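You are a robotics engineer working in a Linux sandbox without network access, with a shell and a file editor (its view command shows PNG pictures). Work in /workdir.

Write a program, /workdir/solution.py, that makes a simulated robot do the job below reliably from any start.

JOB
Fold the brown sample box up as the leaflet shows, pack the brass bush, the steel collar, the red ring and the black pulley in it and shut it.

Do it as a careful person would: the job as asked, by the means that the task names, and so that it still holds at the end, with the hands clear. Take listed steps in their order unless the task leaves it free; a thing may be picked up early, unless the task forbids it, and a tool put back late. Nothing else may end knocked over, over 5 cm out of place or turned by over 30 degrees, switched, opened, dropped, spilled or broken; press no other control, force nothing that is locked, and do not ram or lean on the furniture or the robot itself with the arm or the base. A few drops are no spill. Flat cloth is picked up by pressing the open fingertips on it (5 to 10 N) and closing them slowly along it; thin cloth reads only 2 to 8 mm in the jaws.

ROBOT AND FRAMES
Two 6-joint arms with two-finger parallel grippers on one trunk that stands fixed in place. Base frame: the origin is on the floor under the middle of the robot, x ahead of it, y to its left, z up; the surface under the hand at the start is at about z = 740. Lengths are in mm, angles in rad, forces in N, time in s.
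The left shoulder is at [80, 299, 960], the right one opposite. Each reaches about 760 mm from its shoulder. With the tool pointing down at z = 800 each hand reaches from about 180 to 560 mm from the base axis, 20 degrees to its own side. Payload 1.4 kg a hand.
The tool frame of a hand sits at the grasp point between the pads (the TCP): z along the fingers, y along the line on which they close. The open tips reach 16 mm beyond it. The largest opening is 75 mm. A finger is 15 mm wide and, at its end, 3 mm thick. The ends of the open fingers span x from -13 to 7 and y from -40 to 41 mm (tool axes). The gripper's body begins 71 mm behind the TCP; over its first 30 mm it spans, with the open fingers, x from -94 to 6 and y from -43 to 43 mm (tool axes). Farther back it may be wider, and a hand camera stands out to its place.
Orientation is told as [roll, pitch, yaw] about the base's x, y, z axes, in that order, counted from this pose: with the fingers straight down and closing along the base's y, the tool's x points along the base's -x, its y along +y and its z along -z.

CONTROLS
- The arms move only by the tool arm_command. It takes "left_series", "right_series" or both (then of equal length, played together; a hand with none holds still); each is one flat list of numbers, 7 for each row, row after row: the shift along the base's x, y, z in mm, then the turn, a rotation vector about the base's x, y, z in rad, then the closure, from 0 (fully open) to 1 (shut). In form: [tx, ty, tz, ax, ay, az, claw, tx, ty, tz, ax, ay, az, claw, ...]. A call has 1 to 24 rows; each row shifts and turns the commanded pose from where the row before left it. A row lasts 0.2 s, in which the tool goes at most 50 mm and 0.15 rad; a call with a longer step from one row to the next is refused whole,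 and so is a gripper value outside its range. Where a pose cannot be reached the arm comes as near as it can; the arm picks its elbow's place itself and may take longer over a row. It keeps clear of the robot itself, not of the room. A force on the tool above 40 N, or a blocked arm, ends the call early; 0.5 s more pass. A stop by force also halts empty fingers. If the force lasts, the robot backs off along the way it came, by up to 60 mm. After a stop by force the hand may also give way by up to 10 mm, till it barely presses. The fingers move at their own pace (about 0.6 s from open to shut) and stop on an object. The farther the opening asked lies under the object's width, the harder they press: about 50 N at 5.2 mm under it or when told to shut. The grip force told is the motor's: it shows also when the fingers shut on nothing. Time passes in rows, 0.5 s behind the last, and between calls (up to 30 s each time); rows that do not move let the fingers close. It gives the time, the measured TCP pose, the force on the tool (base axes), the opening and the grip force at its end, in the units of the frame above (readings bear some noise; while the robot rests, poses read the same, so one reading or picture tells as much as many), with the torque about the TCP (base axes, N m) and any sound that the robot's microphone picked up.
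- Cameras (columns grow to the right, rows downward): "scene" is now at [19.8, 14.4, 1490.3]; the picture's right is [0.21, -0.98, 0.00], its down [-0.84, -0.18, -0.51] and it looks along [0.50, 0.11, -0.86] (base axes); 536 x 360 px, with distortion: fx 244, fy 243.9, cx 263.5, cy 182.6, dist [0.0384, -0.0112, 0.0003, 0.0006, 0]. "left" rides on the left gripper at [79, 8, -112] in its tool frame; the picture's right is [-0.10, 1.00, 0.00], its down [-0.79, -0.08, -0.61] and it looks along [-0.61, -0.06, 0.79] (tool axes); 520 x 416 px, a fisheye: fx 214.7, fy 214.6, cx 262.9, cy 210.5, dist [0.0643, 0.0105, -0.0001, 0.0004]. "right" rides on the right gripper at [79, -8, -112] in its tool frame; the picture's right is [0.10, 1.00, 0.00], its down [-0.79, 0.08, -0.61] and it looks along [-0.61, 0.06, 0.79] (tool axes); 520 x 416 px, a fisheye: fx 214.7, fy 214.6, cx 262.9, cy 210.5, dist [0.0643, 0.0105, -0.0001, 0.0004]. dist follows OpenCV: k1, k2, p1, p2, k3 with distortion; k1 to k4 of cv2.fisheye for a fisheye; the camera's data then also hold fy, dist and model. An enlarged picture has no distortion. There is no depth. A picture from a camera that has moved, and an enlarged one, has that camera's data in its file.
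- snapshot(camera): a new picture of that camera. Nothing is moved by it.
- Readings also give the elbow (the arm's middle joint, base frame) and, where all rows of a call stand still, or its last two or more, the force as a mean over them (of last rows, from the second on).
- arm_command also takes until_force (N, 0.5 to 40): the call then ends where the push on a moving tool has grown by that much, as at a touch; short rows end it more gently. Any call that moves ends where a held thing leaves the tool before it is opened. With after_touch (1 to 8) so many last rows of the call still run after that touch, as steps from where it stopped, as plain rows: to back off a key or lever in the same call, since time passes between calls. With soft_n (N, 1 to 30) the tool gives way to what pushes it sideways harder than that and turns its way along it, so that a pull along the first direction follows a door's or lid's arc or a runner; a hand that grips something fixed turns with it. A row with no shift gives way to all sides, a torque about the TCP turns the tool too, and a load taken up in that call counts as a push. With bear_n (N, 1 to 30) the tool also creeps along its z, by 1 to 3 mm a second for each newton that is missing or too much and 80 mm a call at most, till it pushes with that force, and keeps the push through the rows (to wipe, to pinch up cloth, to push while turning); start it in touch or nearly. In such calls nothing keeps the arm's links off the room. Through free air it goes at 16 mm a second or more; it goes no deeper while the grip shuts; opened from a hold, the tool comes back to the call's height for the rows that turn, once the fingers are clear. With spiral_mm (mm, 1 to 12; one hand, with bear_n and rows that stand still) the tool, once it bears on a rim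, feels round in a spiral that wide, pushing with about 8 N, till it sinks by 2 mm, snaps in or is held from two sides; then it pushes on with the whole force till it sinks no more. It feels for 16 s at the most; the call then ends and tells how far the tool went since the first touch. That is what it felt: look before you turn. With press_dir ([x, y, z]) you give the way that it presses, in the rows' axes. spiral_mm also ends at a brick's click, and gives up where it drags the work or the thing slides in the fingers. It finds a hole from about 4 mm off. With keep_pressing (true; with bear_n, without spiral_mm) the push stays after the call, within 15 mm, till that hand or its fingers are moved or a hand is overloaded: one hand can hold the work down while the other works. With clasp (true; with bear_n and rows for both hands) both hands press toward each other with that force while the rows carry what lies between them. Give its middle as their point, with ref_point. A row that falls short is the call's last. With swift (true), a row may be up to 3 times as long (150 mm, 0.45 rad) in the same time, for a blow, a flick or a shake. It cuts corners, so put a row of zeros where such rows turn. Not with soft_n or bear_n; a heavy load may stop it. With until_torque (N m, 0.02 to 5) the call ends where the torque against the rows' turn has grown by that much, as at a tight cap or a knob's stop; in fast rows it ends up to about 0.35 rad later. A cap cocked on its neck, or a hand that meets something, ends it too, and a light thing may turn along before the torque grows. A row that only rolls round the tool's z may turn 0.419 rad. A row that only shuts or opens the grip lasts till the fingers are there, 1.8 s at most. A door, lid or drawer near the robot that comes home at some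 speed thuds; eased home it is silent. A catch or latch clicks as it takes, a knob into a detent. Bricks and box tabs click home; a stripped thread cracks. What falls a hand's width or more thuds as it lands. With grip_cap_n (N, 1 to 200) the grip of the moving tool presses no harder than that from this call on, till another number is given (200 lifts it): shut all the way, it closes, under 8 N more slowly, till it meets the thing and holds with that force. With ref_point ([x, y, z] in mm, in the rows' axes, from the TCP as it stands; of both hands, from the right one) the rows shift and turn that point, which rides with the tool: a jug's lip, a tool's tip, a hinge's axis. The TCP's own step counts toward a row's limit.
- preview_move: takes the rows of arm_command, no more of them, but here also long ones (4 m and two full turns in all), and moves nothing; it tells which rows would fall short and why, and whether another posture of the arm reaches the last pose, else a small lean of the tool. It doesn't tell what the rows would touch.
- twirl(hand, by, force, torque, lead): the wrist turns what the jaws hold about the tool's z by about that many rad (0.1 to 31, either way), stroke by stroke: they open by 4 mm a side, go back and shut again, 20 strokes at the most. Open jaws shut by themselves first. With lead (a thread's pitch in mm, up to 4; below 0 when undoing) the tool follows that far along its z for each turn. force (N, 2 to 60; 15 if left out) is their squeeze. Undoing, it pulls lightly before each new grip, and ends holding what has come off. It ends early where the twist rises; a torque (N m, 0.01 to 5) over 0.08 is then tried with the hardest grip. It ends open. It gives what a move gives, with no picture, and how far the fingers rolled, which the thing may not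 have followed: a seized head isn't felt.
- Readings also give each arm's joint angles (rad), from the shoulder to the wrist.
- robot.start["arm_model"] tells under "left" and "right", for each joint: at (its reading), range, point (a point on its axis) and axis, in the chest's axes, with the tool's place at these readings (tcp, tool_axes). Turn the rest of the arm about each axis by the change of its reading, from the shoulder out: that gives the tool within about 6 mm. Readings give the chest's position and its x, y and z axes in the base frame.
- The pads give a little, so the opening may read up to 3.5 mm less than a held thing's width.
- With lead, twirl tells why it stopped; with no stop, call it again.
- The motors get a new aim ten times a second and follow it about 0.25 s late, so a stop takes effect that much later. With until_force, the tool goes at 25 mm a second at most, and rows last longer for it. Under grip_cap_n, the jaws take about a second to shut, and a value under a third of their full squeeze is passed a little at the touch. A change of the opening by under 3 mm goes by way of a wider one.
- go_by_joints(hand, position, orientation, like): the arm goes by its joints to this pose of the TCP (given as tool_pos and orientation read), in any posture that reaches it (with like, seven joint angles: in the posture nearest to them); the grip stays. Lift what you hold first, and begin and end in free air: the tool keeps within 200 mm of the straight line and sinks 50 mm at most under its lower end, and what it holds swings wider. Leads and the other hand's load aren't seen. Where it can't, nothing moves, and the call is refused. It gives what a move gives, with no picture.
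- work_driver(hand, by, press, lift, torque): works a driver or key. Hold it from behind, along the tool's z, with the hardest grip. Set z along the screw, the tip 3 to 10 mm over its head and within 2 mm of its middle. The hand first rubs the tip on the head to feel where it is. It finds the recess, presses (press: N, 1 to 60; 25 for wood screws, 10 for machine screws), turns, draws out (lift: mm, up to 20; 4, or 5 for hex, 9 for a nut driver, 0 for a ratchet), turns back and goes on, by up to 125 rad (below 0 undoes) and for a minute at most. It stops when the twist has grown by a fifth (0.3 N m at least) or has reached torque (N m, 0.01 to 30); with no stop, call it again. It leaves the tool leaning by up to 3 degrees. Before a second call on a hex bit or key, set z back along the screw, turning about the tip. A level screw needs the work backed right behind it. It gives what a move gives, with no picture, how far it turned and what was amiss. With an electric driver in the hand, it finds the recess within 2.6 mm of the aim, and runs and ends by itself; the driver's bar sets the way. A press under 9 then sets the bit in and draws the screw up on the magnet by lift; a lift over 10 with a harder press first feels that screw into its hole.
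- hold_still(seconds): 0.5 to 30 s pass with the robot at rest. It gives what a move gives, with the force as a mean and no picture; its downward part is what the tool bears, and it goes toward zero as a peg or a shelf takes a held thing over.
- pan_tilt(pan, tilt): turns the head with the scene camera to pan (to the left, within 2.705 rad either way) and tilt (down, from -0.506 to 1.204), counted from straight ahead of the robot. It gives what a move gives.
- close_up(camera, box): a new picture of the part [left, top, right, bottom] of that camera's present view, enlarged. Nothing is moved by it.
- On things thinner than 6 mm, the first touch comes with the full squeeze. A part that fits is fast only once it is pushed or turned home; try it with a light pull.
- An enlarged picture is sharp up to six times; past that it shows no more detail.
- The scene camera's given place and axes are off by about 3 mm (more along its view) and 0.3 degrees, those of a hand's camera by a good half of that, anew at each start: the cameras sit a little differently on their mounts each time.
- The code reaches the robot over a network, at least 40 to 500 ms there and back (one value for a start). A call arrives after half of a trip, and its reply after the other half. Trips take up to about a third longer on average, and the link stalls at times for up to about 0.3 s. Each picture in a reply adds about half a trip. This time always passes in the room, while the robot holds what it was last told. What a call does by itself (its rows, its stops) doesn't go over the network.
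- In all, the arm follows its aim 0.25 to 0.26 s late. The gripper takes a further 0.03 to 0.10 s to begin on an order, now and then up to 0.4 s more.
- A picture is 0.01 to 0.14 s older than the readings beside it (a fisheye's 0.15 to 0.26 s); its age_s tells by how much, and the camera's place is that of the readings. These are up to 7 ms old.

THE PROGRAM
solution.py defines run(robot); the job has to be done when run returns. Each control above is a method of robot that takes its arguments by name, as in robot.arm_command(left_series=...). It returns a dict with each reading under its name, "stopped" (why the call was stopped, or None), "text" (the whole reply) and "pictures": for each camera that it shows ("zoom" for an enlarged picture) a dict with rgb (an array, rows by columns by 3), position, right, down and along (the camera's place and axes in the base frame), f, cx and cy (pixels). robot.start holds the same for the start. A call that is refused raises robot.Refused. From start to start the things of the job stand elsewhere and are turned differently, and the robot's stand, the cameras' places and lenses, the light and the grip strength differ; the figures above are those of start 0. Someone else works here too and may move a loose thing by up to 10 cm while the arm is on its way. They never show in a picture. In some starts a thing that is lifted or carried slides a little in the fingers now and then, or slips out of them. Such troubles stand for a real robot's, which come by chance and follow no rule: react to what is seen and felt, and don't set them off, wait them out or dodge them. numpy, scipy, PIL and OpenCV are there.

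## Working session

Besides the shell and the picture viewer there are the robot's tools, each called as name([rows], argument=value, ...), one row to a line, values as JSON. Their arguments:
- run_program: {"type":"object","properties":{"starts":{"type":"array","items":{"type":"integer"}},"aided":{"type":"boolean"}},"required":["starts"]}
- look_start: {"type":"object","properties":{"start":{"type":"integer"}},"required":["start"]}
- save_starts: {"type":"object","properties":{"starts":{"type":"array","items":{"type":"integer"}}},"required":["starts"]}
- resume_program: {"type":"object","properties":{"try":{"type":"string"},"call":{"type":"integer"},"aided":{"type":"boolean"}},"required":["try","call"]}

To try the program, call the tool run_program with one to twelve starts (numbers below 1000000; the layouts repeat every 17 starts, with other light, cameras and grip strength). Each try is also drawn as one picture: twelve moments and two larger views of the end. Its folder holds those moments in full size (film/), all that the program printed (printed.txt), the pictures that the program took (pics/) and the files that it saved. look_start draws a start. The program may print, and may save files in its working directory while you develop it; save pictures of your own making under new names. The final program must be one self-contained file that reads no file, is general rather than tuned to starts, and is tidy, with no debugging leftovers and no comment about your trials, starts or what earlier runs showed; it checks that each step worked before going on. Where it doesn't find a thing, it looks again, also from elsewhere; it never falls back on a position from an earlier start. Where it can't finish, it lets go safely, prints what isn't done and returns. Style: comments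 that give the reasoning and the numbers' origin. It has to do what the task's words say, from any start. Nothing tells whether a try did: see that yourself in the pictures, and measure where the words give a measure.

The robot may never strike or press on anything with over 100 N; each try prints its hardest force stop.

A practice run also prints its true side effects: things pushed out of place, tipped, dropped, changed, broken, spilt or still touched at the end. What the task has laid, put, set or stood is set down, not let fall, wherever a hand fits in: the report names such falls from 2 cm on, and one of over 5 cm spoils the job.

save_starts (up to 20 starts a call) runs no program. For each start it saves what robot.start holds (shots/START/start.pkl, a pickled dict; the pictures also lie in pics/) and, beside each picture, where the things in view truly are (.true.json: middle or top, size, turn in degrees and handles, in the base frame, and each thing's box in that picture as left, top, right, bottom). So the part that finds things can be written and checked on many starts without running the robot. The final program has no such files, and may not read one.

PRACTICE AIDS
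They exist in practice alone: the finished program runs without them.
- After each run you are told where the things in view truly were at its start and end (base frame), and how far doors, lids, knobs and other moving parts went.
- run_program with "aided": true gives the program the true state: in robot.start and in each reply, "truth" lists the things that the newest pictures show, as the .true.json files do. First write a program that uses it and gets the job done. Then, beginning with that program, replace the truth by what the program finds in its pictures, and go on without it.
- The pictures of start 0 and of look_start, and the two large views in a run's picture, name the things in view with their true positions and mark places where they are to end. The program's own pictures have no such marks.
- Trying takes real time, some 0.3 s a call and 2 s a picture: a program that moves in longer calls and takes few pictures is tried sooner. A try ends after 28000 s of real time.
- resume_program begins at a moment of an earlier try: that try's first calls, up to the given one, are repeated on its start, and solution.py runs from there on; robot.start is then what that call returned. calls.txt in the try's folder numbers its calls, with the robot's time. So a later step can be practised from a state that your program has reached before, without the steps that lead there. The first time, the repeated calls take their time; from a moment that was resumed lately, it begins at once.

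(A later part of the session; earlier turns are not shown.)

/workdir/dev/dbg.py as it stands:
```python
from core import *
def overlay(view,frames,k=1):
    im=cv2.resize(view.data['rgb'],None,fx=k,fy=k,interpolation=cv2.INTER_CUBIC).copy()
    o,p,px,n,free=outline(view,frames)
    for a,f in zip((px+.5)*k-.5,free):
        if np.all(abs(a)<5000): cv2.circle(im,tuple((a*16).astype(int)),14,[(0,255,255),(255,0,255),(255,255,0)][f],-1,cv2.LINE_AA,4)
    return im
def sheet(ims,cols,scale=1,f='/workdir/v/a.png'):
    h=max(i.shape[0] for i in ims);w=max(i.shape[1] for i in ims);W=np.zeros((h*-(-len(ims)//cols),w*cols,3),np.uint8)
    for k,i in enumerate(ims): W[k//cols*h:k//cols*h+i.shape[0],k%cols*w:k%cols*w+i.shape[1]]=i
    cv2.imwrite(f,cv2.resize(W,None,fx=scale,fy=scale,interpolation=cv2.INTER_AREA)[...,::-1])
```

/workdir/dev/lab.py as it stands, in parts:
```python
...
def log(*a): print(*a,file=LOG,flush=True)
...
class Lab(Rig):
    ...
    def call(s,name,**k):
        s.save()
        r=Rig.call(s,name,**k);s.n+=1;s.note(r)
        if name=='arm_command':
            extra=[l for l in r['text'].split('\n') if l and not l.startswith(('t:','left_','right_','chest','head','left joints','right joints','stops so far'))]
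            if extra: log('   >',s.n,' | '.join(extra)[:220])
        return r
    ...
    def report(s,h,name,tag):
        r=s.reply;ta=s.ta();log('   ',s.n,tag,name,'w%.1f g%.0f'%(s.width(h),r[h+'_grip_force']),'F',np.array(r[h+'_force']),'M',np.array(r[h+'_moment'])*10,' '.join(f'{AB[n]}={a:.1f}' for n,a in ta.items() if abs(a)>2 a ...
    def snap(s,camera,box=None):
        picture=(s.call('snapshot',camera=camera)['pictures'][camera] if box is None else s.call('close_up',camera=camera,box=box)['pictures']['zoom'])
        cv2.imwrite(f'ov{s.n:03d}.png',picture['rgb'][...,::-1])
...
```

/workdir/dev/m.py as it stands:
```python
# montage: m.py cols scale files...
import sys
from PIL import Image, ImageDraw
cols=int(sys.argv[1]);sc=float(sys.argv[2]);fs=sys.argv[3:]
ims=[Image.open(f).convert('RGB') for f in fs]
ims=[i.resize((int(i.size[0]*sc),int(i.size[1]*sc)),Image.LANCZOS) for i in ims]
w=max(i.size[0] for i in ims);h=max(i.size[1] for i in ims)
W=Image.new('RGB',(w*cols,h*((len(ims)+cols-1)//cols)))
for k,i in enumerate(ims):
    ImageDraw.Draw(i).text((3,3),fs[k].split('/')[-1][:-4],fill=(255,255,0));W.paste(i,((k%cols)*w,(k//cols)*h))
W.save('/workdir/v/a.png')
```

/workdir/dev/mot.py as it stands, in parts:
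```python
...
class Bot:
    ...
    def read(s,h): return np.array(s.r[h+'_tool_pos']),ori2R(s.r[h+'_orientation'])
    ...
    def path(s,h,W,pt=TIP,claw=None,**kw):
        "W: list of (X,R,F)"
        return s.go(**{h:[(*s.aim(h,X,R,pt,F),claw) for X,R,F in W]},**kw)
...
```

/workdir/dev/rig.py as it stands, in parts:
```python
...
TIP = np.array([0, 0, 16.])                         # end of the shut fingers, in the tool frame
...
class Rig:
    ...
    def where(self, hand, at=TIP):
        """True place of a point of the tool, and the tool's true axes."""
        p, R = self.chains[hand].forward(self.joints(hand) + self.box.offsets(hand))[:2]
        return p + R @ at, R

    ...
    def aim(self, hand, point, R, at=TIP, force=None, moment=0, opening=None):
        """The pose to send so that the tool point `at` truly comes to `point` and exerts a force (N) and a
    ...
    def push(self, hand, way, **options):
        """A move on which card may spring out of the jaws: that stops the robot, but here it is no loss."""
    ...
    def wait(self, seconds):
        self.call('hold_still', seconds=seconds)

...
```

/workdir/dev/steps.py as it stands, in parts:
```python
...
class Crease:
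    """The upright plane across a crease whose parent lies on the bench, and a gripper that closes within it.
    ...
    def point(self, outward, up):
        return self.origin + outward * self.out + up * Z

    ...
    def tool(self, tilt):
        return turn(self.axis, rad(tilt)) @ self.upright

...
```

```bash
cd /workdir; for r in 052 053 054; do echo "=== $r"; cat runs/${r}_start11/solution.py; done; cat dev/lg.sh dev/last.sh; dev/lg.sh 053 | tail -30; dev/lg.sh 054 | tail -30
```

```text
=== 052
import sys
sys.path.insert(0,'/workdir/dev')
from lab import *
from steps import *
@guarded
def run(g,j):
    h=j.lead;rig=g;hand=h
    how=dict(camera=-X,along=0,pitch=20)
    c=Crease(g,'front',**how)
    r=28
    def at(front,bend,force=(0,0),moment=0,r=r):
        place=polar(48.5,front)+polar(6,front+bend-20)+polar(r,front+bend)
        force=np.array(force,float)
        lever=polar(r,front+bend);m=moment-(lever[0]*force[1]-lever[1]*force[0])
        return c.point(*place),c.tool(front+bend-90),c.tip(0),c.way(*force),m*c.axis
    def go(pose,tag,**k):
        g.push(h,[g.aim(h,*pose)],step=8,spin=.1,**k)
        g.report(h,'front',tag+' %s'%((g.where(h,pose[2])[0]-pose[0])@np.c_[c.out,Z]).round())
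    g.wait(2)
    go(at(55,40,polar(2,150)),'down');go(at(28,45,polar(11,212),200),'load')
    for b in (60,75,90,110): go(at(28,b,polar(11,212),220),'b%d'%b)
    g.wait(3)
    go(at(34,85,polar(4,215),100),'back');go(at(40,62),'back')
    g.grip(h,45)
    g.move({h:[g.aim(h,*at(40,62,r=75)[:3])]},step=20)
    j.box.set_angle('front',42,10);j.box.set_angle('top',48,10);j.box.set_angle('inner',12,2);j.box.loosen(5,.03)
    g.look(h);log('== front',g.n)
    c=Crease(g,'front',camera=-X)
    f0,t0,i0=(j.box.angles[n] for n in('front','top','inner'))
    def tip(f,hd):
        return polar(48.5,f)+polar(6,hd-i0)+polar(32,hd)+polar(1.5,hd-90)
    def pose(place,force=(0,0),tilt=-30,w=62): return c.point(*place),c.tool(tilt),c.tip(-w/2),c.way(*force),0,w
    g.travel(h,*pose(tip(f0-12,f0-12+t0+i0))[:3],62,clear=130);g.look(h)
    c=Crease(g,'front',camera=-X)
    def go(place,force,tag):
        q=pose(place,force);g.push(h,[g.aim(h,*q)],step=6)
        g.report(h,'front',tag+' %s'%((g.where(h,q[2])[0]-c.origin)@np.c_[c.out,Z]).round())
    go(tip(f0,f0+t0+i0+8),(-1,-1),'touch');go(tip(60,142),(-2,-3),'a');go(tip(74,160),(-2,-4),'b');log(g.n)
    for k in range(2):
        go((-35,55),(-2,-5),'in')
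        for F in (10,15): go((-35,52),(0,-F),'load')
        for v in (-28,-21,-14): go((v,48),(2,-15),'out')
        go((-14,48),(0,-6),'ease');go((-24,48),(-2,-6),'in')
    go((-35,48),(-2,-6),'in')
    g.snap(h)
=== 053
import sys
sys.path.insert(0,'/workdir/dev')
from lab import *
from steps import *
@guarded
def run(g,j):
    h=j.lead
    c=Crease(g,'front',camera=-X)
    def stage(dip, down=0, inward=0, slack=2):
        tip = np.array([-5, 49.5]) + polar(32, 180 + dip) + polar(1.5, 90 + dip)
        line = np.array([2 + slack, min(30, tip[1])]) - tip
        w, tilt = np.hypot(*line), deg(np.arctan2(line[1], line[0]))
        return c.point(*tip), c.tool(tilt), c.tip(-w / 2), -down * Z - inward * c.out, 0, w
    for d,dn,sl in ((35,4,14),(45,4,6),(55,4,2),(63,4,1),(70,4,0),(77,4,0),(84,3,0),(90,3,0)):
        s=stage(d,dn,0,sl);g.push(h,[g.aim(h,*s)],step=6,spin=.08);g.report(h,'front','%d w%.0f %s'%(d,s[5],((g.where(h,s[2])[0]-c.origin)@np.c_[c.out,Z]).round()))
    g.push(h,[(*g.sent[h],0)]);g.wait(1);g.report(h,'front','shut');log(g.reply['text'])
    g.snap(h)
    for w in (14,30):
        g.push(h,[(*g.sent[h],w)]);g.report(h,'front','open')
    p,R=g.where(h)
    g.push(h,[g.aim(h,p+80*Z,R)],step=15);g.report(h,'front','up')
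    g.snap(h);g.snap('scene',[260,130,380,220])
=== 054
import sys
sys.path.insert(0,'/workdir/dev')
from lab import *
from steps import *
@guarded
def run(g,j):
    h=j.lead
    for n,a in (('front',90),('top',75),('inner',105),('side+',88),('side-',88),('front ear+',90),('front ear-',90)): j.box.set_angle(n,a,1)
    j.box.loosen(4,.02);g.grip(h,0);g.look(h)
    c=Crease(g,'front',camera=-X)
    R=c.tool(0)
    g.settle(h,c.point(-4,62),R)
    for F in (4,10,16,22,28,33,36):
        g.push(h,[g.aim(h,c.point(-4,52),R,TIP,-F*Z)],step=4 if F<5 else 8);g.report(h,'front','%d %s'%(F,((g.where(h)[0]-c.origin)@np.c_[c.out,Z]).round()))
    g.wait(2);g.report(h,'front','held')
    g.push(h,[g.aim(h,c.point(-4,52),R,TIP,-3*Z),g.aim(h,c.point(-4,90),R)],step=15);g.report(h,'front','up')
    g.wait(20);g.snap(h);g.report(h,'front','later')
#!/bin/bash
# lg.sh run [grep-pattern] [width]
for d in /workdir/runs/$1*; do echo "#### $d"; grep -E "${2:-.}" $d/log.txt | sed 's/  look //; s/ z[0-2] tilt0//' | cut -c1-${3:-200}; done
#!/bin/bash
# last.sh start cols scale nlog npics
d=$(ls -d /workdir/runs/*start${1:-0} | tail -1); echo $d; cat $d/log.txt | tail -n ${4:-40} | cut -c1-500
python3 /workdir/dev/m.py ${2:-3} ${3:-1} $(ls $d/ov*.png | tail -n ${5:-12})
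    229 77 w16 [-15.  22.] front w17.5 g21 F [-0.6 -0.4  6.1] M [ 3.7 -0.3 -0.5] s-=89.0 fe-=89.5 fr=88.6 to=88.0 in=74.9 s+=89.0 fe+=89.5
    230 84 w12 [-13.  22.] front w14.9 g30 F [ 0.1 -0.5  5.9] M [ 3.2 -0.2  0.1] s-=88.5 fe-=89.5 fr=88.7 to=79.9 in=87.3 s+=89.0 fe+=89.5
    231 90 w9 [-11.  22.] front w13.1 g55 F [-1.  -1.2  6.8] M [ 6.4 -2.4  0.1] s-=88.3 fe-=89.9 fr=89.2 to=75.1 in=95.0 s+=89.0 fe+=89.7
    233 shut front w9.2 g52 F [1.  0.7 7.2] M [-1.   2.   1.6] s-=88.2 fe-=89.9 fr=89.8 to=69.8 in=108.4 s+=89.0 fe+=89.8
t: 469.6
left_tool_pos: [406.8, 140.6, 754.4]
left_orientation: [-0.454, -0.009, -0.009]
left_force: [0.3, 1.0, 19.9]
left_mean force: [-0.21, 0.47, 20.28]
left_moment: [-0.1, 0.01, 0.0]
left_grip_width: 0.0
left_grip_force: 42.7
left_joint angles: [0.218, 0.778, 0.0, 1.773, 0.482, 1.131, 0.232]
left_elbow: [260.0, 255.2, 1147.9]
right_tool_pos: [394.4, -175.9, 777.4]
right_orientation: [0.039, -0.018, -0.024]
right_force: [1.0, 0.7, 7.2]
right_mean force: [0.75, 0.28, 6.08]
right_moment: [-0.1, 0.2, 0.16]
right_grip_width: 9.2
right_grip_force: 51.9
right_joint angles: [0.302, 0.681, 0.0, 1.752, 0.679, 1.541, 0.326]
right_elbow: [237.9, -245.1, 1165.0]
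chest position: [-0.2, 0.0, 959.9]
chest axes: [[1.0, 0.0, 0.0004], [0.0, 1.0, 0.0], [-0.0004, 0.0, 1.0]]
head pan, tilt: [-0.007, 0.998]
    235 open front w14.2 g0 F [0.1 0.8 1. ] M [0.7 0.5 0.5] s-=88.3 fe-=89.6 fr=89.8 to=69.6 in=108.9 s+=89.0 fe+=89.6
    236 open front w30.2 g0 F [0.3 0.1 0.8] M [ 0.3 -0.1 -0.1] s-=88.3 fe-=89.6 fr=89.8 to=69.6 in=108.7 s+=89.0 fe+=89.6
    237 up front w30.2 g0 F [-0.7  1.1 -1.1] M [-0.3  0.  -0.2] s-=88.3 fe-=89.6 fr=89.8 to=69.7 in=108.5 s+=89.0 fe+=89.6
END #239 t475 box 394,-106,357 (true 400,-104,358) fr=36(90) to=53(70) in=11(108) s+=81(89) fe+=78(90) be+=75(74) s-=79(88) fe-=78(90) be-=79(77)
#### /workdir/runs/054_start11
resumed 0.87 /workdir/runs/053_start11/state.pkl call 239
right 1.00 134 d0 #241 t478 box 398,-106,358 (true 400,-104,358) fr=90(90) to=75(70) in=105(108) s+=88(89) fe+=90(90) be+=75(74) s-=88(88) fe-=90(90) be-=79(77)
    244 4 [-4. 53.] front w0.0 g40 F [ 0.  -0.1  4. ] M [-0.1  0.1 -0.1] s-=88.3 fe-=89.6 fr=89.7 to=70.0 in=107.4 s+=89.0 fe+=89.6
    245 10 [-4. 52.] front w0.0 g40 F [ 0.1 -0.7 10.3] M [-0.1  0.5 -0.3] s-=88.3 fe-=89.6 fr=89.7 to=70.2 in=107.0 s+=89.0 fe+=89.6
    246 16 [-3. 51.] front w0.0 g40 F [-0.8 -0.2 16.7] M [ 0.4 -0.4  0.2] s-=88.3 fe-=89.6 fr=89.7 to=70.4 in=106.7 s+=89.0 fe+=89.6
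    247 22 [-3. 51.] front w0.0 g40 F [ 0.9 -0.5 22.6] M [ 0.4 -0.2  0.2] s-=88.4 fe-=89.6 fr=89.6 to=70.6 in=106.5 s+=89.0 fe+=89.6
    248 28 [-3. 50.] front w0.0 g39 F [ 0.  -0.9 27.1] M [ 0.4 -0.3  0.1] s-=88.4 fe-=89.6 fr=89.6 to=70.7 in=106.2 s+=89.0 fe+=89.6
    249 33 [-1. 47.] front w0.0 g40 F [-2.1 -0.3 30.1] M [ 0.5 -0.7  0.3] s-=88.3 fe-=89.6 fr=89.6 to=70.8 in=106.0 s+=89.0 fe+=89.6
    250 36 [-1. 45.] front w0.0 g40 F [ 0.9  0.  33.4] M [ 0.5  0.1 -0.6] s-=88.3 fe-=89.6 fr=89.6 to=70.9 in=105.8 s+=89.0 fe+=89.6
    251 held front w0.0 g39 F [ 0.4 -0.4 32.2] M [ 0.4 -0.1  0.5] s-=88.3 fe-=89.6 fr=89.5 to=70.9 in=105.6 s+=89.0 fe+=89.6
    252 up front w0.0 g39 F [ 0.5 -0.1 -0.5] M [ 0.2 -0.4  0.1] s-=88.3 fe-=89.6 fr=89.5 to=70.4 in=105.8 s+=88.3 fe+=89.6
    254 later front w0.0 g40 F [-1.1 -0.7  0. ] M [ 0.   0.  -0.2] s-=88.3 fe-=83.4 fr=53.4 to=52.8 in=59.7 s+=84.5 fe+=83.4
END #254 t518 box 398,-106,358 (true 400,-104,358) fr=90(53) to=75(53) in=105(60) s+=88(84) fe+=90(83) be+=75(74) s-=88(88) fe-=90(83) be-=79(77)
```

```bash
cd /workdir
cat > solution.py <<'E'
import sys
sys.path.insert(0,'/workdir/dev')
from lab import *
from steps import *
@guarded
def run(g,j):
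    h=j.lead
    c=Crease(g,'front',camera=-X)
    def rep(t): g.report(h,'front','%s %s'%(t,((g.where(h)[0]-c.origin)@np.c_[c.out,Z]).round()))
    g.push(h,[(*g.sent[h],17)]);rep('open')
    p,R=g.where(h)
    v=(p-c.origin)@c.out
    g.push(h,[g.aim(h,c.point(v,6),c.tool(0))],step=5);rep('down')
    g.push(h,[(*g.sent[h],0)]);rep('shut');g.wait(1);rep('held');log(g.reply['text'][-300:])
    g.wait(2);rep('held')
    g.snap(h)
    for w in (14,30):
        g.push(h,[(*g.sent[h],w)]);rep('open')
    p,R=g.where(h)
    g.push(h,[g.aim(h,p+80*Z,R)],step=15);rep('up')
    g.wait(30);g.snap(h);rep('later')
E
```

```text
(no output)
```

resume_program(try="053_start11", call=233, aided=true)

```text
start 11: the program ran to its end; ended at 516 s after 11 calls; force stops 0; side effects: sample box lid is still touched; picture: runs/055_start11/film.png
truly, at the start (base frame, mm): brown sample box middle [439.0, -64.0, 741.0], turned 21.0 degrees; brass bush middle [475.0, 361.0, 750.0], turned -2.0 degrees; brown sample box inside top [438.0, -62.0, 743.0], turned 21.0 degrees; steel collar middle [533.0, -351.0, 748.0], turned -146.0 degrees; red ring middle [325.0, -337.0, 749.0], turned 52.0 degrees; black pulley middle [552.0, 215.0, 749.0], turned -129.0 degrees; brown sample box left side middle [331.0, -105.0, 741.0], turned to 0.0 degrees (shut 90.0, open 0.0); brown sample box left front ear middle [367.0, -201.0, 741.0], turned to -0.0 degrees (shut 90.0, open 0.0); brown sample box left back ear middle [296.0, -11.0, 741.0], turned to 0.0 degrees (shut 90.0, open 0.0); brown sample box front wall middle [474.0, -158.0, 741.0], turned to -0.0 degrees (shut 90.0, open 0.0); brown sample box wall top middle [484.0, -184.0, 741.0], turned to -0.0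 degrees (shut 90.0, open 0.0); brown sample box inner wall middle [493.0, -209.0, 741.0], turned to 0.0 degrees (shut 90.0, open 0.0); brown sample box back wall middle [404.0, 30.0, 741.0], turned to -0.0 degrees (shut 90.0, open 0.0); brown sample box left lid wing middle [270.0, 86.0, 741.0], turned to 0.0 degrees (shut 90.0, open 0.0); brown sample box lid flap middle [338.0, 205.0, 741.0], turned to 0.0 degrees (shut 90.0, open 0.0); brown sample box right side middle [547.0, -23.0, 741.0], turned to 0.0 degrees (shut 90.0, open 0.0)
truly, at the end (base frame, mm): brown sample box middle [400.0, -104.0, 742.0], turned -2.0 degrees; brass bush middle [475.0, 361.0, 750.0], turned -2.0 degrees; brown sample box inside top [400.0, -102.0, 743.0], turned -2.0 degrees; steel collar middle [533.0, -351.0, 748.0], turned -146.0 degrees; red ring middle [325.0, -337.0, 749.0], turned 52.0 degrees; black pulley middle [552.0, 215.0, 749.0], turned -129.0 degrees; brown sample box lid flap middle [412.0, 183.0, 742.0], turned to 0.3 degrees (shut 90.0, open 0.0); brown sample box wall top middle [397.0, -178.0, 791.0], turned to 70.1 degrees (shut 90.0, open 0.0); brown sample box lid middle [408.0, 92.0, 741.0], turned to 0.7 degrees (shut 90.0, open 0.0); brown sample box inner wall middle [397.0, -173.0, 768.0], turned to 105.2 degrees (shut 90.0, open 0.0); brown sample box front wall middle [397.0, -181.0, 766.0], turned to 89.5 degrees (shut 90.0, open 0.0); brown sample box left front ear middle [334.0, -175.0, 766.0], turned to 89.6 degrees (shut 90.0, open 0.0); brown sample box right front ear middle [460.0, -180.0, 766.0], turned to 89.6 degrees (shut 90.0, open 0.0); brown sample box left lid wing middle [303.0, 99.0, 742.0], turned to 0.4 degrees (shut 90.0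, open 0.0); brown sample box right lid wing middle [513.0, 91.0, 742.0], turned to 0.2 degrees (shut 90.0, open 0.0); brown sample box left side middle [308.0, -100.0, 766.0], turned to 88.3 degrees (shut 90.0, open 0.0)
truly, parts that move: brown sample box left side turns from 90 (shut) to 0 (open) degrees: 0 at the start, 0 to 90.2 on the way, 88.3 at the end; brown sample box left front ear turns from 90 (shut) to 0 (open) degrees: -0 at the start, -0 to 90.9 on the way, 89.6 at the end; brown sample box left back ear turns from 90 (shut) to 0 (open) degrees: 0 at the start, 0 to 0 on the way, 0 at the end; brown sample box front wall turns from 90 (shut) to 0 (open) degrees: -0 at the start, -0 to 90 on the way, 89.5 at the end; brown sample box wall top turns from 90 (shut) to 0 (open) degrees: -0 at the start, -0 to 97.5 on the way, 70.1 at the end; brown sample box inner wall turns from 90 (shut) to 0 (open) degrees: 0 at the start, 0 to 110 on the way, 105.2 at the end; brown sample box back wall turns from 90 (shut) to 0 (open) degrees: -0 at the start, -0 to -0 on the way, -0 at the end; brown sample box left lid wing turns from 90 (shut) to 0 (open) degrees: 0 at the start, 0 to 0.4 on the way, 0.4 at the end
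```

```bash
cd /workdir; dev/last.sh 11 2 1 40 2
```

```text
/workdir/runs/055_start11
resumed 0.52 /workdir/runs/053_start11/state.pkl call 234
    235 open [-1. 15.] front w17.3 g1 F [1.4 0.9 0.5] M [0.4 0.  0. ] s-=88.3 fe-=89.9 fr=89.8 to=69.6 in=108.7 s+=89.0 fe+=89.8
    236 down [-1.  9.] front w17.3 g0 F [-2.1 -0.4  1.8] M [0.1 0.3 0. ] s-=88.3 fe-=89.8 fr=89.8 to=69.6 in=108.6 s+=89.0 fe+=89.6
    237 shut [-3.  9.] front w8.5 g55 F [1.6 2.7 0.5] M [-3.   2.8  0.7] s-=88.3 fe-=89.6 fr=90.0 to=70.1 in=110.0 s+=89.0 fe+=89.6
    238 held [-3.  9.] front w8.5 g55 F [1.4 2.5 1.9] M [-2.7  1.7  0.9] s-=88.3 fe-=89.6 fr=89.9 to=70.2 in=110.0 s+=89.0 fe+=89.6
 0.17, 0.09]
right_grip_width: 8.5
right_grip_force: 54.6
right_joint angles: [0.302, 0.707, 0.0, 1.763, 0.644, 1.548, 0.325]
right_elbow: [242.9, -242.8, 1161.1]
chest position: [-0.1, 0.0, 959.9]
chest axes: [[1.0, 0.0, 0.0003], [0.0, 1.0, 0.0], [-0.0003, 0.0, 1.0]]
head pan, tilt: [-0.007, 0.998]
    239 held [-3.  9.] front w8.5 g54 F [1.  2.3 2.5] M [-2.5  1.7  0.4] s-=88.3 fe-=89.6 fr=89.9 to=70.2 in=109.9 s+=89.0 fe+=89.6
    241 open [-2.  9.] front w14.6 g1 F [-0.2  1.1  1.5] M [0.1 0.2 0.1] s-=88.3 fe-=89.6 fr=89.8 to=69.6 in=108.8 s+=89.0 fe+=89.6
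    242 open [1. 7.] front w29.5 g0 F [-1.1 -0.2  0.5] M [ 0.3 -0.1 -0.1] s-=88.3 fe-=89.6 fr=89.8 to=69.6 in=108.7 s+=89.0 fe+=89.6
    243 up [ 4. 82.] front w29.5 g0 F [ 1.6  1.3 -1.1] M [ 0.5 -0.3  0. ] s-=88.3 fe-=89.6 fr=89.8 to=69.7 in=108.5 s+=89.0 fe+=89.6
    245 later [ 5. 83.] front w29.5 g0 F [-0.4  0.7  0. ] M [ 0.1 -0.1  0.1] s-=88.3 fe-=89.6 fr=89.5 to=70.1 in=105.2 s+=89.0 fe+=89.6
END #245 t515 box 394,-106,357 (true 400,-104,358 z2 tilt0) fr=36(90) to=53(70) in=11(105) s+=81(89) fe+=78(90) be+=75(74) s-=79(88) fe-=78(90) be-=79(77)
```

View /workdir/v/a.png

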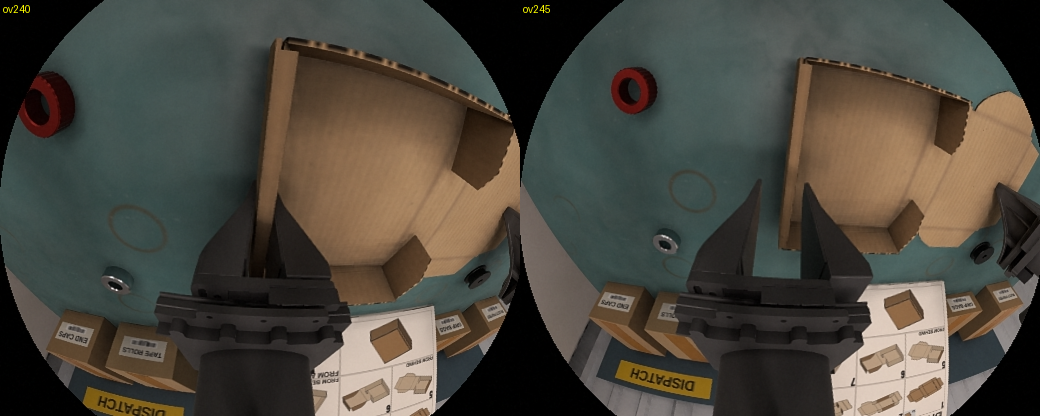

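```bash
cd /workdir; python3 - <<'E'
s=open('dev/lab.py').read()
s=s.replace("if name=='arm_command':\n","if name in('arm_command','hold_still'):\n")
open('dev/lab.py','w').write(s)
E
cat > solution.py <<'E'
import sys
sys.path.insert(0,'/workdir/dev')
from lab import *
from steps import *
@guarded
def run(g,j):
    h=j.lead
    c=Crease(g,'front',camera=-X)
    def rep(t): g.report(h,'front','%s %s'%(t,((g.where(h)[0]-c.origin)@np.c_[c.out,Z]).round(1)))
    for cap in (40,30,22,16,11):
        g.push(h,[(*g.sent[h],0)],grip_cap_n=cap);g.wait(1);rep('cap%d'%cap)
    p,R=g.where(h)
    for cap,F in ((20,8),(20,16),(20,24),(20,30)):
        g.push(h,[g.aim(h,p,R,TIP,-F*Z,0,0)],step=8,grip_cap_n=cap);g.wait(1);rep('cap%d F%d'%(cap,F))
    g.push(h,[g.aim(h,p,R,TIP,-2*Z,0,0)],step=15)
    for w in (14,30):
        g.push(h,[(*g.sent[h],w)]);rep('open')
    g.push(h,[g.aim(h,p+80*Z,R)],step=15);rep('up')
    g.wait(30);g.snap(h);rep('later')
E
```

```text
(no output)
```

resume_program(try="055_start11", call=237, aided=true)

```text
start 11: the program ran to its end; ended at 545 s after 24 calls; force stops 0; side effects: sample box lid is still touched; picture: runs/056_start11/film.png
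truly, at the start (base frame, mm): brown sample box middle [439.0, -64.0, 741.0], turned 21.0 degrees; brass bush middle [475.0, 361.0, 750.0], turned -2.0 degrees; brown sample box inside top [438.0, -62.0, 743.0], turned 21.0 degrees; steel collar middle [533.0, -351.0, 748.0], turned -146.0 degrees; red ring middle [325.0, -337.0, 749.0], turned 52.0 degrees; black pulley middle [552.0, 215.0, 749.0], turned -129.0 degrees; brown sample box left side middle [331.0, -105.0, 741.0], turned to 0.0 degrees (shut 90.0, open 0.0); brown sample box left front ear middle [367.0, -201.0, 741.0], turned to -0.0 degrees (shut 90.0, open 0.0); brown sample box left back ear middle [296.0, -11.0, 741.0], turned to 0.0 degrees (shut 90.0, open 0.0); brown sample box front wall middle [474.0, -158.0, 741.0], turned to -0.0 degrees (shut 90.0, open 0.0); brown sample box wall top middle [484.0, -184.0, 741.0], turned to -0.0 degrees (shut 90.0, open 0.0); brown sample box inner wall middle [493.0, -209.0, 741.0], turned to 0.0 degrees (shut 90.0, open 0.0); brown sample box back wall middle [404.0, 30.0, 741.0], turned to -0.0 degrees (shut 90.0, open 0.0); brown sample box left lid wing middle [270.0, 86.0, 741.0], turned to 0.0 degrees (shut 90.0, open 0.0); brown sample box lid flap middle [338.0, 205.0, 741.0], turned to 0.0 degrees (shut 90.0, open 0.0); brown sample box right side middle [547.0, -23.0, 741.0], turned to 0.0 degrees (shut 90.0, open 0.0)
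truly, at the end (base frame, mm): brown sample box middle [400.0, -104.0, 742.0], turned -2.0 degrees; brass bush middle [475.0, 361.0, 750.0], turned -2.0 degrees; brown sample box inside top [400.0, -103.0, 743.0], turned -2.0 degrees; steel collar middle [533.0, -351.0, 748.0], turned -146.0 degrees; red ring middle [325.0, -337.0, 749.0], turned 52.0 degrees; black pulley middle [552.0, 215.0, 749.0], turned -129.0 degrees; brown sample box lid flap middle [412.0, 183.0, 742.0], turned to 0.3 degrees (shut 90.0, open 0.0); brown sample box wall top middle [397.0, -178.0, 790.0], turned to 80.0 degrees (shut 90.0, open 0.0); brown sample box lid middle [408.0, 92.0, 741.0], turned to 0.8 degrees (shut 90.0, open 0.0); brown sample box inner wall middle [397.0, -174.0, 767.0], turned to 99.0 degrees (shut 90.0, open 0.0); brown sample box front wall middle [397.0, -181.0, 766.0], turned to 89.5 degrees (shut 90.0, open 0.0); brown sample box left front ear middle [334.0, -175.0, 766.0], turned to 89.6 degrees (shut 90.0, open 0.0); brown sample box left lid wing middle [303.0, 99.0, 742.0], turned to 0.4 degrees (shut 90.0, open 0.0); brown sample box right lid wing middle [513.0, 91.0, 742.0], turned to 0.2 degrees (shut 90.0, open 0.0); brown sample box left side middle [308.0, -101.0, 766.0], turned to 88.7 degrees (shut 90.0, open 0.0); brown sample box right side middle [492.0, -108.0, 766.0], turned to 88.7 degrees (shut 90.0, open 0.0)
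truly, parts that move: brown sample box left side turns from 90 (shut) to 0 (open) degrees: 0 at the start, 0 to 88.7 on the way, 88.7 at the end; brown sample box left front ear turns from 90 (shut) to 0 (open) degrees: -0 at the start, -0 to 89.9 on the way, 89.6 at the end; brown sample box left back ear turns from 90 (shut) to 0 (open) degrees: 0 at the start, 0 to 0 on the way, 0 at the end; brown sample box front wall turns from 90 (shut) to 0 (open) degrees: -0 at the start, -0 to 90 on the way, 89.5 at the end; brown sample box wall top turns from 90 (shut) to 0 (open) degrees: -0 at the start, -0 to 80.3 on the way, 80 at the end; brown sample box inner wall turns from 90 (shut) to 0 (open) degrees: 0 at the start, 0 to 110 on the way, 99 at the end; brown sample box back wall turns from 90 (shut) to 0 (open) degrees: -0 at the start, -0 to -0 on the way, -0 at the end; brown sample box left lid wing turns from 90 (shut) to 0 (open) degrees: 0 at the start, 0 to 0.4 on the way, 0.4 at the end
```

```bash
cd /workdir; dev/lg.sh 056
```

```text
#### /workdir/runs/056_start11
resumed 0.14 /workdir/runs/055_start11/state.pkl call 238
    240 cap40 [-3.3  9.2] front w8.6 g34 F [-0.2  1.3  1.3] M [-1.5  0.6  0.4] s-=88.3 fe-=89.6 fr=90.0 to=70.3 in=109.8 s+=88.3 fe+=89.6
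    242 cap30 [-3.2  9.3] front w8.6 g34 F [-0.5  1.   1.3] M [-0.8  0.2  0.5] s-=88.3 fe-=89.6 fr=90.0 to=70.4 in=109.8 s+=88.3 fe+=89.6
    244 cap22 [-3.2  9.3] front w8.8 g22 F [-1.   1.9  2. ] M [-0.8  0.1  0.3] s-=88.3 fe-=89.6 fr=89.9 to=70.4 in=109.7 s+=88.3 fe+=89.6
    246 cap16 [-3.1  9.3] front w8.8 g17 F [0.4 1.8 1.3] M [-1.1  0.1  0.1] s-=88.3 fe-=89.6 fr=89.9 to=70.4 in=109.7 s+=88.3 fe+=89.6
    248 cap11 [-3.2  9.2] front w9.2 g12 F [-0.7  1.1  1.1] M [-0.5 -0.4  0.6] s-=88.3 fe-=89.6 fr=89.9 to=70.5 in=109.6 s+=88.3 fe+=89.6
    250 cap20 F8 [-3.1  8.4] front w8.8 g21 F [1.2 2.3 8.7] M [-2.   0.4  0.5] s-=88.4 fe-=89.6 fr=89.9 to=70.6 in=109.5 s+=88.4 fe+=89.6
    252 cap20 F16 [-2.7  7.6] front w8.8 g21 F [ 0.6  1.8 13.4] M [-1.8 -0.7  0.5] s-=88.4 fe-=89.6 fr=89.9 to=71.1 in=109.0 s+=88.4 fe+=89.6
    254 cap20 F24 [-2.8  6.2] front w8.8 g21 F [ 0.2  1.9 21.1] M [-1.8  0.1  0.3] s-=88.5 fe-=89.6 fr=89.8 to=74.4 in=105.8 s+=88.5 fe+=89.6
   > 256 heard: click, click
    256 cap20 F30 [-2.4  4.5] front w8.8 g22 F [ 0.2  2.3 27.9] M [-1.5 -0.9  0.2] s-=88.7 fe-=89.6 fr=89.6 to=80.3 in=100.2 s+=88.7 fe+=89.6
    258 open [-1.7  5.6] front w14.2 g1 F [ 0.2  1.1 -1.2] M [-0.1  0.1  0.1] s-=88.7 fe-=89.6 fr=89.6 to=80.2 in=99.6 s+=88.7 fe+=89.6
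    259 open [-0.2  5. ] front w30.2 g0 F [ 0.1  0.8 -0.8] M [0.3 0.5 0.3] s-=88.7 fe-=89.6 fr=89.5 to=80.0 in=99.0 s+=88.7 fe+=89.6
    260 up [ 1.  84.7] front w30.2 g0 F [ 0.4 -1.  -1.3] M [ 0.3  0.1 -0.3] s-=88.7 fe-=89.6 fr=89.5 to=80.0 in=99.0 s+=88.7 fe+=89.6
    262 later [ 1.1 85.5] front w30.2 g0 F [-0.2  0.5  0.8] M [ 0.3  0.3 -0.2] s-=88.7 fe-=89.6 fr=89.5 to=80.0 in=99.0 s+=88.7 fe+=89.6
END #262 t544 box 394,-106,357 (true 400,-104,358) fr=36(90) to=53(80) in=11(99) s+=81(89) fe+=78(90) be+=75(74) s-=79(89) fe-=78(90) be-=79(77)
```

```bash
cd /workdir
dev/lg.sh 052 . 170; dev/lg.sh 053 . 170 | head -12
```

```text
#### /workdir/runs/052_start11
resumed 0.77 /workdir/runs/050_start11/state.pkl call 191
    193 down [-6.  3.] front w2.0 g55 F [-2.4 -1.   0.7] M [-1.  -3.8  0.5] s-=75.9 fe-=79.9 fr=59.7 to=20.4 in=14.9 s+=76.3 fe+=80.1
    194 load [-8.  6.] front w2.2 g55 F [ 0.  -7.6  6.3] M [-1.7  1.3  0. ] s-=75.9 fe-=78.4 fr=34.6 to=22.7 in=15.2 s+=76.3 fe+=77.3
    195 b60 [-8.  4.] front w2.2 g56 F [-0.6 -8.7  9. ] M [-1.9  3.1  0.3] s-=75.9 fe-=78.4 fr=32.6 to=32.6 in=22.2 s+=76.3 fe+=77.3
    196 b75 [-9.  4.] front w2.2 g55 F [-3.4 -7.4  8.5] M [-2.5 -1.7  0.5] s-=75.9 fe-=78.4 fr=32.9 to=46.8 in=23.0 s+=76.3 fe+=77.3
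    197 b90 [-9.  2.] front w2.2 g55 F [-0.9 -5.4  7.8] M [-3.  -0.4 -0.2] s-=75.9 fe-=78.4 fr=30.6 to=66.3 in=21.5 s+=76.3 fe+=77.3
    198 b110 [-8.  0.] front w2.2 g55 F [-3.9 -8.2  7.5] M [-3.8 -1.1  1. ] s-=75.9 fe-=78.4 fr=29.4 to=90.8 in=18.6 s+=76.3 fe+=77.3
    200 back [-5. -1.] front w2.2 g55 F [ 0.  -1.9  2.4] M [-1.9 -3.6  2.2] s-=75.9 fe-=78.4 fr=32.1 to=74.5 in=14.0 s+=76.3 fe+=77.3
    201 back [-1. -1.] front w2.0 g56 F [-0.7  0.3 -0.8] M [-0.4 -5.5  1.2] s-=75.9 fe-=78.4 fr=36.1 to=55.1 in=11.9 s+=76.3 fe+=77.3
right 0.97 216 d0 #204 t416 box 394,-106,357 (true 400,-105,358) fr=36(36) to=53(52) in=11(11) s+=81(76) fe+=78(77) be+=75(74) s-=79(76) fe-=78(78) be-=79(77)
== front 204
right 1.00 160 d0 #206 t420 box 394,-106,357 (true 400,-105,358) fr=36(36) to=53(52) in=11(11) s+=81(76) fe+=78(77) be+=75(74) s-=79(76) fe-=78(78) be-=79(77)
    207 touch [32. 61.] front w62.3 g0 F [ 3.  -1.2 -0.1] M [-0.5  0.   0.2] s-=75.9 fe-=78.4 fr=41.7 to=52.7 in=11.1 s+=76.3 fe+=77.3
    208 a [-1. 62.] front w62.3 g0 F [ 1.  -1.3  1.1] M [ 0.8 -0.1  0. ] s-=75.9 fe-=82.7 fr=65.0 to=69.2 in=12.7 s+=76.3 fe+=82.7
    209 b [-17.  60.] front w62.3 g0 F [-0.2 -1.7  1.8] M [ 1.8 -0.2  0.4] s-=76.3 fe-=103.7 fr=80.9 to=67.4 in=12.7 s+=76.3 fe+=103.6
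209
    210 in [-30.  55.] front w62.3 g0 F [-0.6 -3.   6.3] M [ 2.5 -0.4  0.3] s-=81.7 fe-=121.9 fr=93.5 to=66.6 in=12.8 s+=76.3 fe+=121.8
    211 load [-28.  53.] front w62.6 g2 F [-0.5 -1.6 10.8] M [ 4.  -0.1 -0.1] s-=81.9 fe-=122.1 fr=93.4 to=66.8 in=13.2 s+=76.3 fe+=122.0
    212 load [-28.  51.] front w62.8 g3 F [-0.4 -2.1 14.2] M [ 5.6 -0.6  0.3] s-=82.3 fe-=122.3 fr=93.4 to=67.2 in=13.6 s+=76.3 fe+=122.2
    213 out [-25.  50.] front w63.2 g5 F [-0.8  1.4 16.4] M [ 5.2 -0.3 -0.8] s-=82.7 fe-=122.5 fr=93.1 to=67.8 in=14.0 s+=76.3 fe+=122.4
    214 out [-18.  45.] front w63.2 g4 F [ 0.4  2.4 14.3] M [ 5.1  0.1 -0.3] s-=91.7 fe-=112.0 fr=84.9 to=86.3 in=17.1 s+=76.3 fe+=109.7
    215 out [-14.  45.] front w63.0 g4 F [-0.1  2.  13.1] M [ 4.7  0.4 -0.1] s-=92.0 fe-=106.0 fr=80.2 to=90.2 in=17.4 s+=76.3 fe+=98.3
    216 ease [-14.  47.] front w62.6 g2 F [1.4 1.5 5.3] M [ 1.5  0.2 -0.6] s-=90.7 fe-=89.1 fr=79.0 to=89.3 in=19.9 s+=76.3 fe+=89.1
    217 in [-23.  46.] front w62.3 g0 F [-0.8 -0.8  4.9] M [ 1.4 -0.1  0. ] s-=90.0 fe-=94.4 fr=86.0 to=88.5 in=18.0 s+=76.3 fe+=94.0
    218 in [-32.  47.] front w62.3 g0 F [-2.  -0.9  1.4] M [ 0.7 -0.4 -0.1] s-=88.7 fe-=94.0 fr=90.6 to=84.1 in=16.3 s+=76.3 fe+=92.3
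    219 load [-25.  38.] front w62.5 g1 F [1.  0.8 6.3] M [ 1.8  0.1 -0.4] s-=89.9 fe-=90.9 fr=88.3 to=96.3 in=21.2 s+=76.3 fe+=89.5
    220 load [-23.  32.] front w62.6 g2 F [-1.1  0.   7.7] M [ 3.2 -0.1 -0.9] s-=90.1 fe-=90.2 fr=88.4 to=97.8 in=32.8 s+=76.3 fe+=89.5
    221 out [-16.  26.] front w62.8 g3 F [0.9 3.2 6.2] M [ 1.9  0.4 -0.3] s-=90.1 fe-=89.5 fr=88.5 to=97.8 in=52.7 s+=76.3 fe+=89.5
    222 out [-15.  26.] front w62.6 g2 F [0.6 6.  5.9] M [ 1.4  0.9 -0.7] s-=90.1 fe-=89.5 fr=88.5 to=97.6 in=53.7 s+=76.3 fe+=89.5
    223 out [-14.  27.] front w62.5 g1 F [0.8 8.4 4.5] M [ 0.   0.2 -0.9] s-=90.1 fe-=89.5 fr=88.5 to=97.2 in=54.0 s+=76.3 fe+=89.5
    224 ease [-18.  36.] front w62.6 g1 F [-0.6  3.5  1. ] M [ 0.4 -0.2 -0.2] s-=89.7 fe-=89.5 fr=87.6 to=92.0 in=42.5 s+=76.3 fe+=89.5
    225 in [-23.  38.] front w62.3 g1 F [1.1 0.2 2.5] M [ 0.9 -0.3  0. ] s-=89.3 fe-=89.4 fr=86.8 to=88.2 in=39.3 s+=76.3 fe+=89.4
    226 in [-34.  38.] front w62.3 g0 F [-0.5 -1.6  1.7] M [0.7 0.1 0.3] s-=88.2 fe-=89.3 fr=86.5 to=82.9 in=36.6 s+=76.3 fe+=89.3
END #227 t454 box 394,-106,357 (true 399,-106,358) fr=36(86) to=53(83) in=11(37) s+=81(76) fe+=78(89) be+=75(74) s-=79(88) fe-=78(89) be-=79(77)
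#### /workdir/runs/053_start11
resumed 0.36 /workdir/runs/052_start11/state.pkl call 219
    220 35 w48 [-33.  33.] front w48.4 g0 F [-0.4 -0.8  4.9] M [ 1.4 -0.6  0.6] s-=90.1 fe-=89.5 fr=87.7 to=97.5 in=25.6 s+=76.3 fe+=89.5
    221 45 w37 [-32.  32.] front w36.5 g0 F [-1.7  0.2  5.5] M [ 1.3 -0.1  0. ] s-=90.2 fe-=89.5 fr=87.8 to=97.5 in=28.8 s+=90.2 fe+=89.5
    222 55 w29 [-25.  30.] front w32.0 g0 F [1.  1.7 5.6] M [1.  0.3 0.2] s-=90.2 fe-=89.5 fr=88.1 to=97.5 in=36.9 s+=90.2 fe+=89.5
    223 63 w24 [-20.  28.] front w26.5 g3 F [1.  1.5 3.9] M [1.9 0.4 0. ] s-=90.2 fe-=89.5 fr=88.4 to=96.9 in=48.1 s+=90.2 fe+=89.5
   > 224 stopped in row 1 (right hand): the held thing left the tool; the commanded pose is now the measured one
   > 226 stopped in row 2 (right hand): the held thing left the tool; the commanded pose is now the measured one
    228 70 w19 [-19.  22.] front w20.5 g3 F [-1.7 -1.7  1.4] M [-0.2  0.   0.6] s-=89.9 fe-=89.7 fr=88.7 to=95.5 in=63.0 s+=89.8 fe+=89.6
    229 77 w16 [-15.  22.] front w17.5 g21 F [-0.6 -0.4  6.1] M [ 3.7 -0.3 -0.5] s-=89.0 fe-=89.5 fr=88.6 to=88.0 in=74.9 s+=89.0 fe+=89.5
    230 84 w12 [-13.  22.] front w14.9 g30 F [ 0.1 -0.5  5.9] M [ 3.2 -0.2  0.1] s-=88.5 fe-=89.5 fr=88.7 to=79.9 in=87.3 s+=89.0 fe+=89.5
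    231 90 w9 [-11.  22.] front w13.1 g55 F [-1.  -1.2  6.8] M [ 6.4 -2.4  0.1] s-=88.3 fe-=89.9 fr=89.2 to=75.1 in=95.0 s+=89.0 fe+=89.7
```

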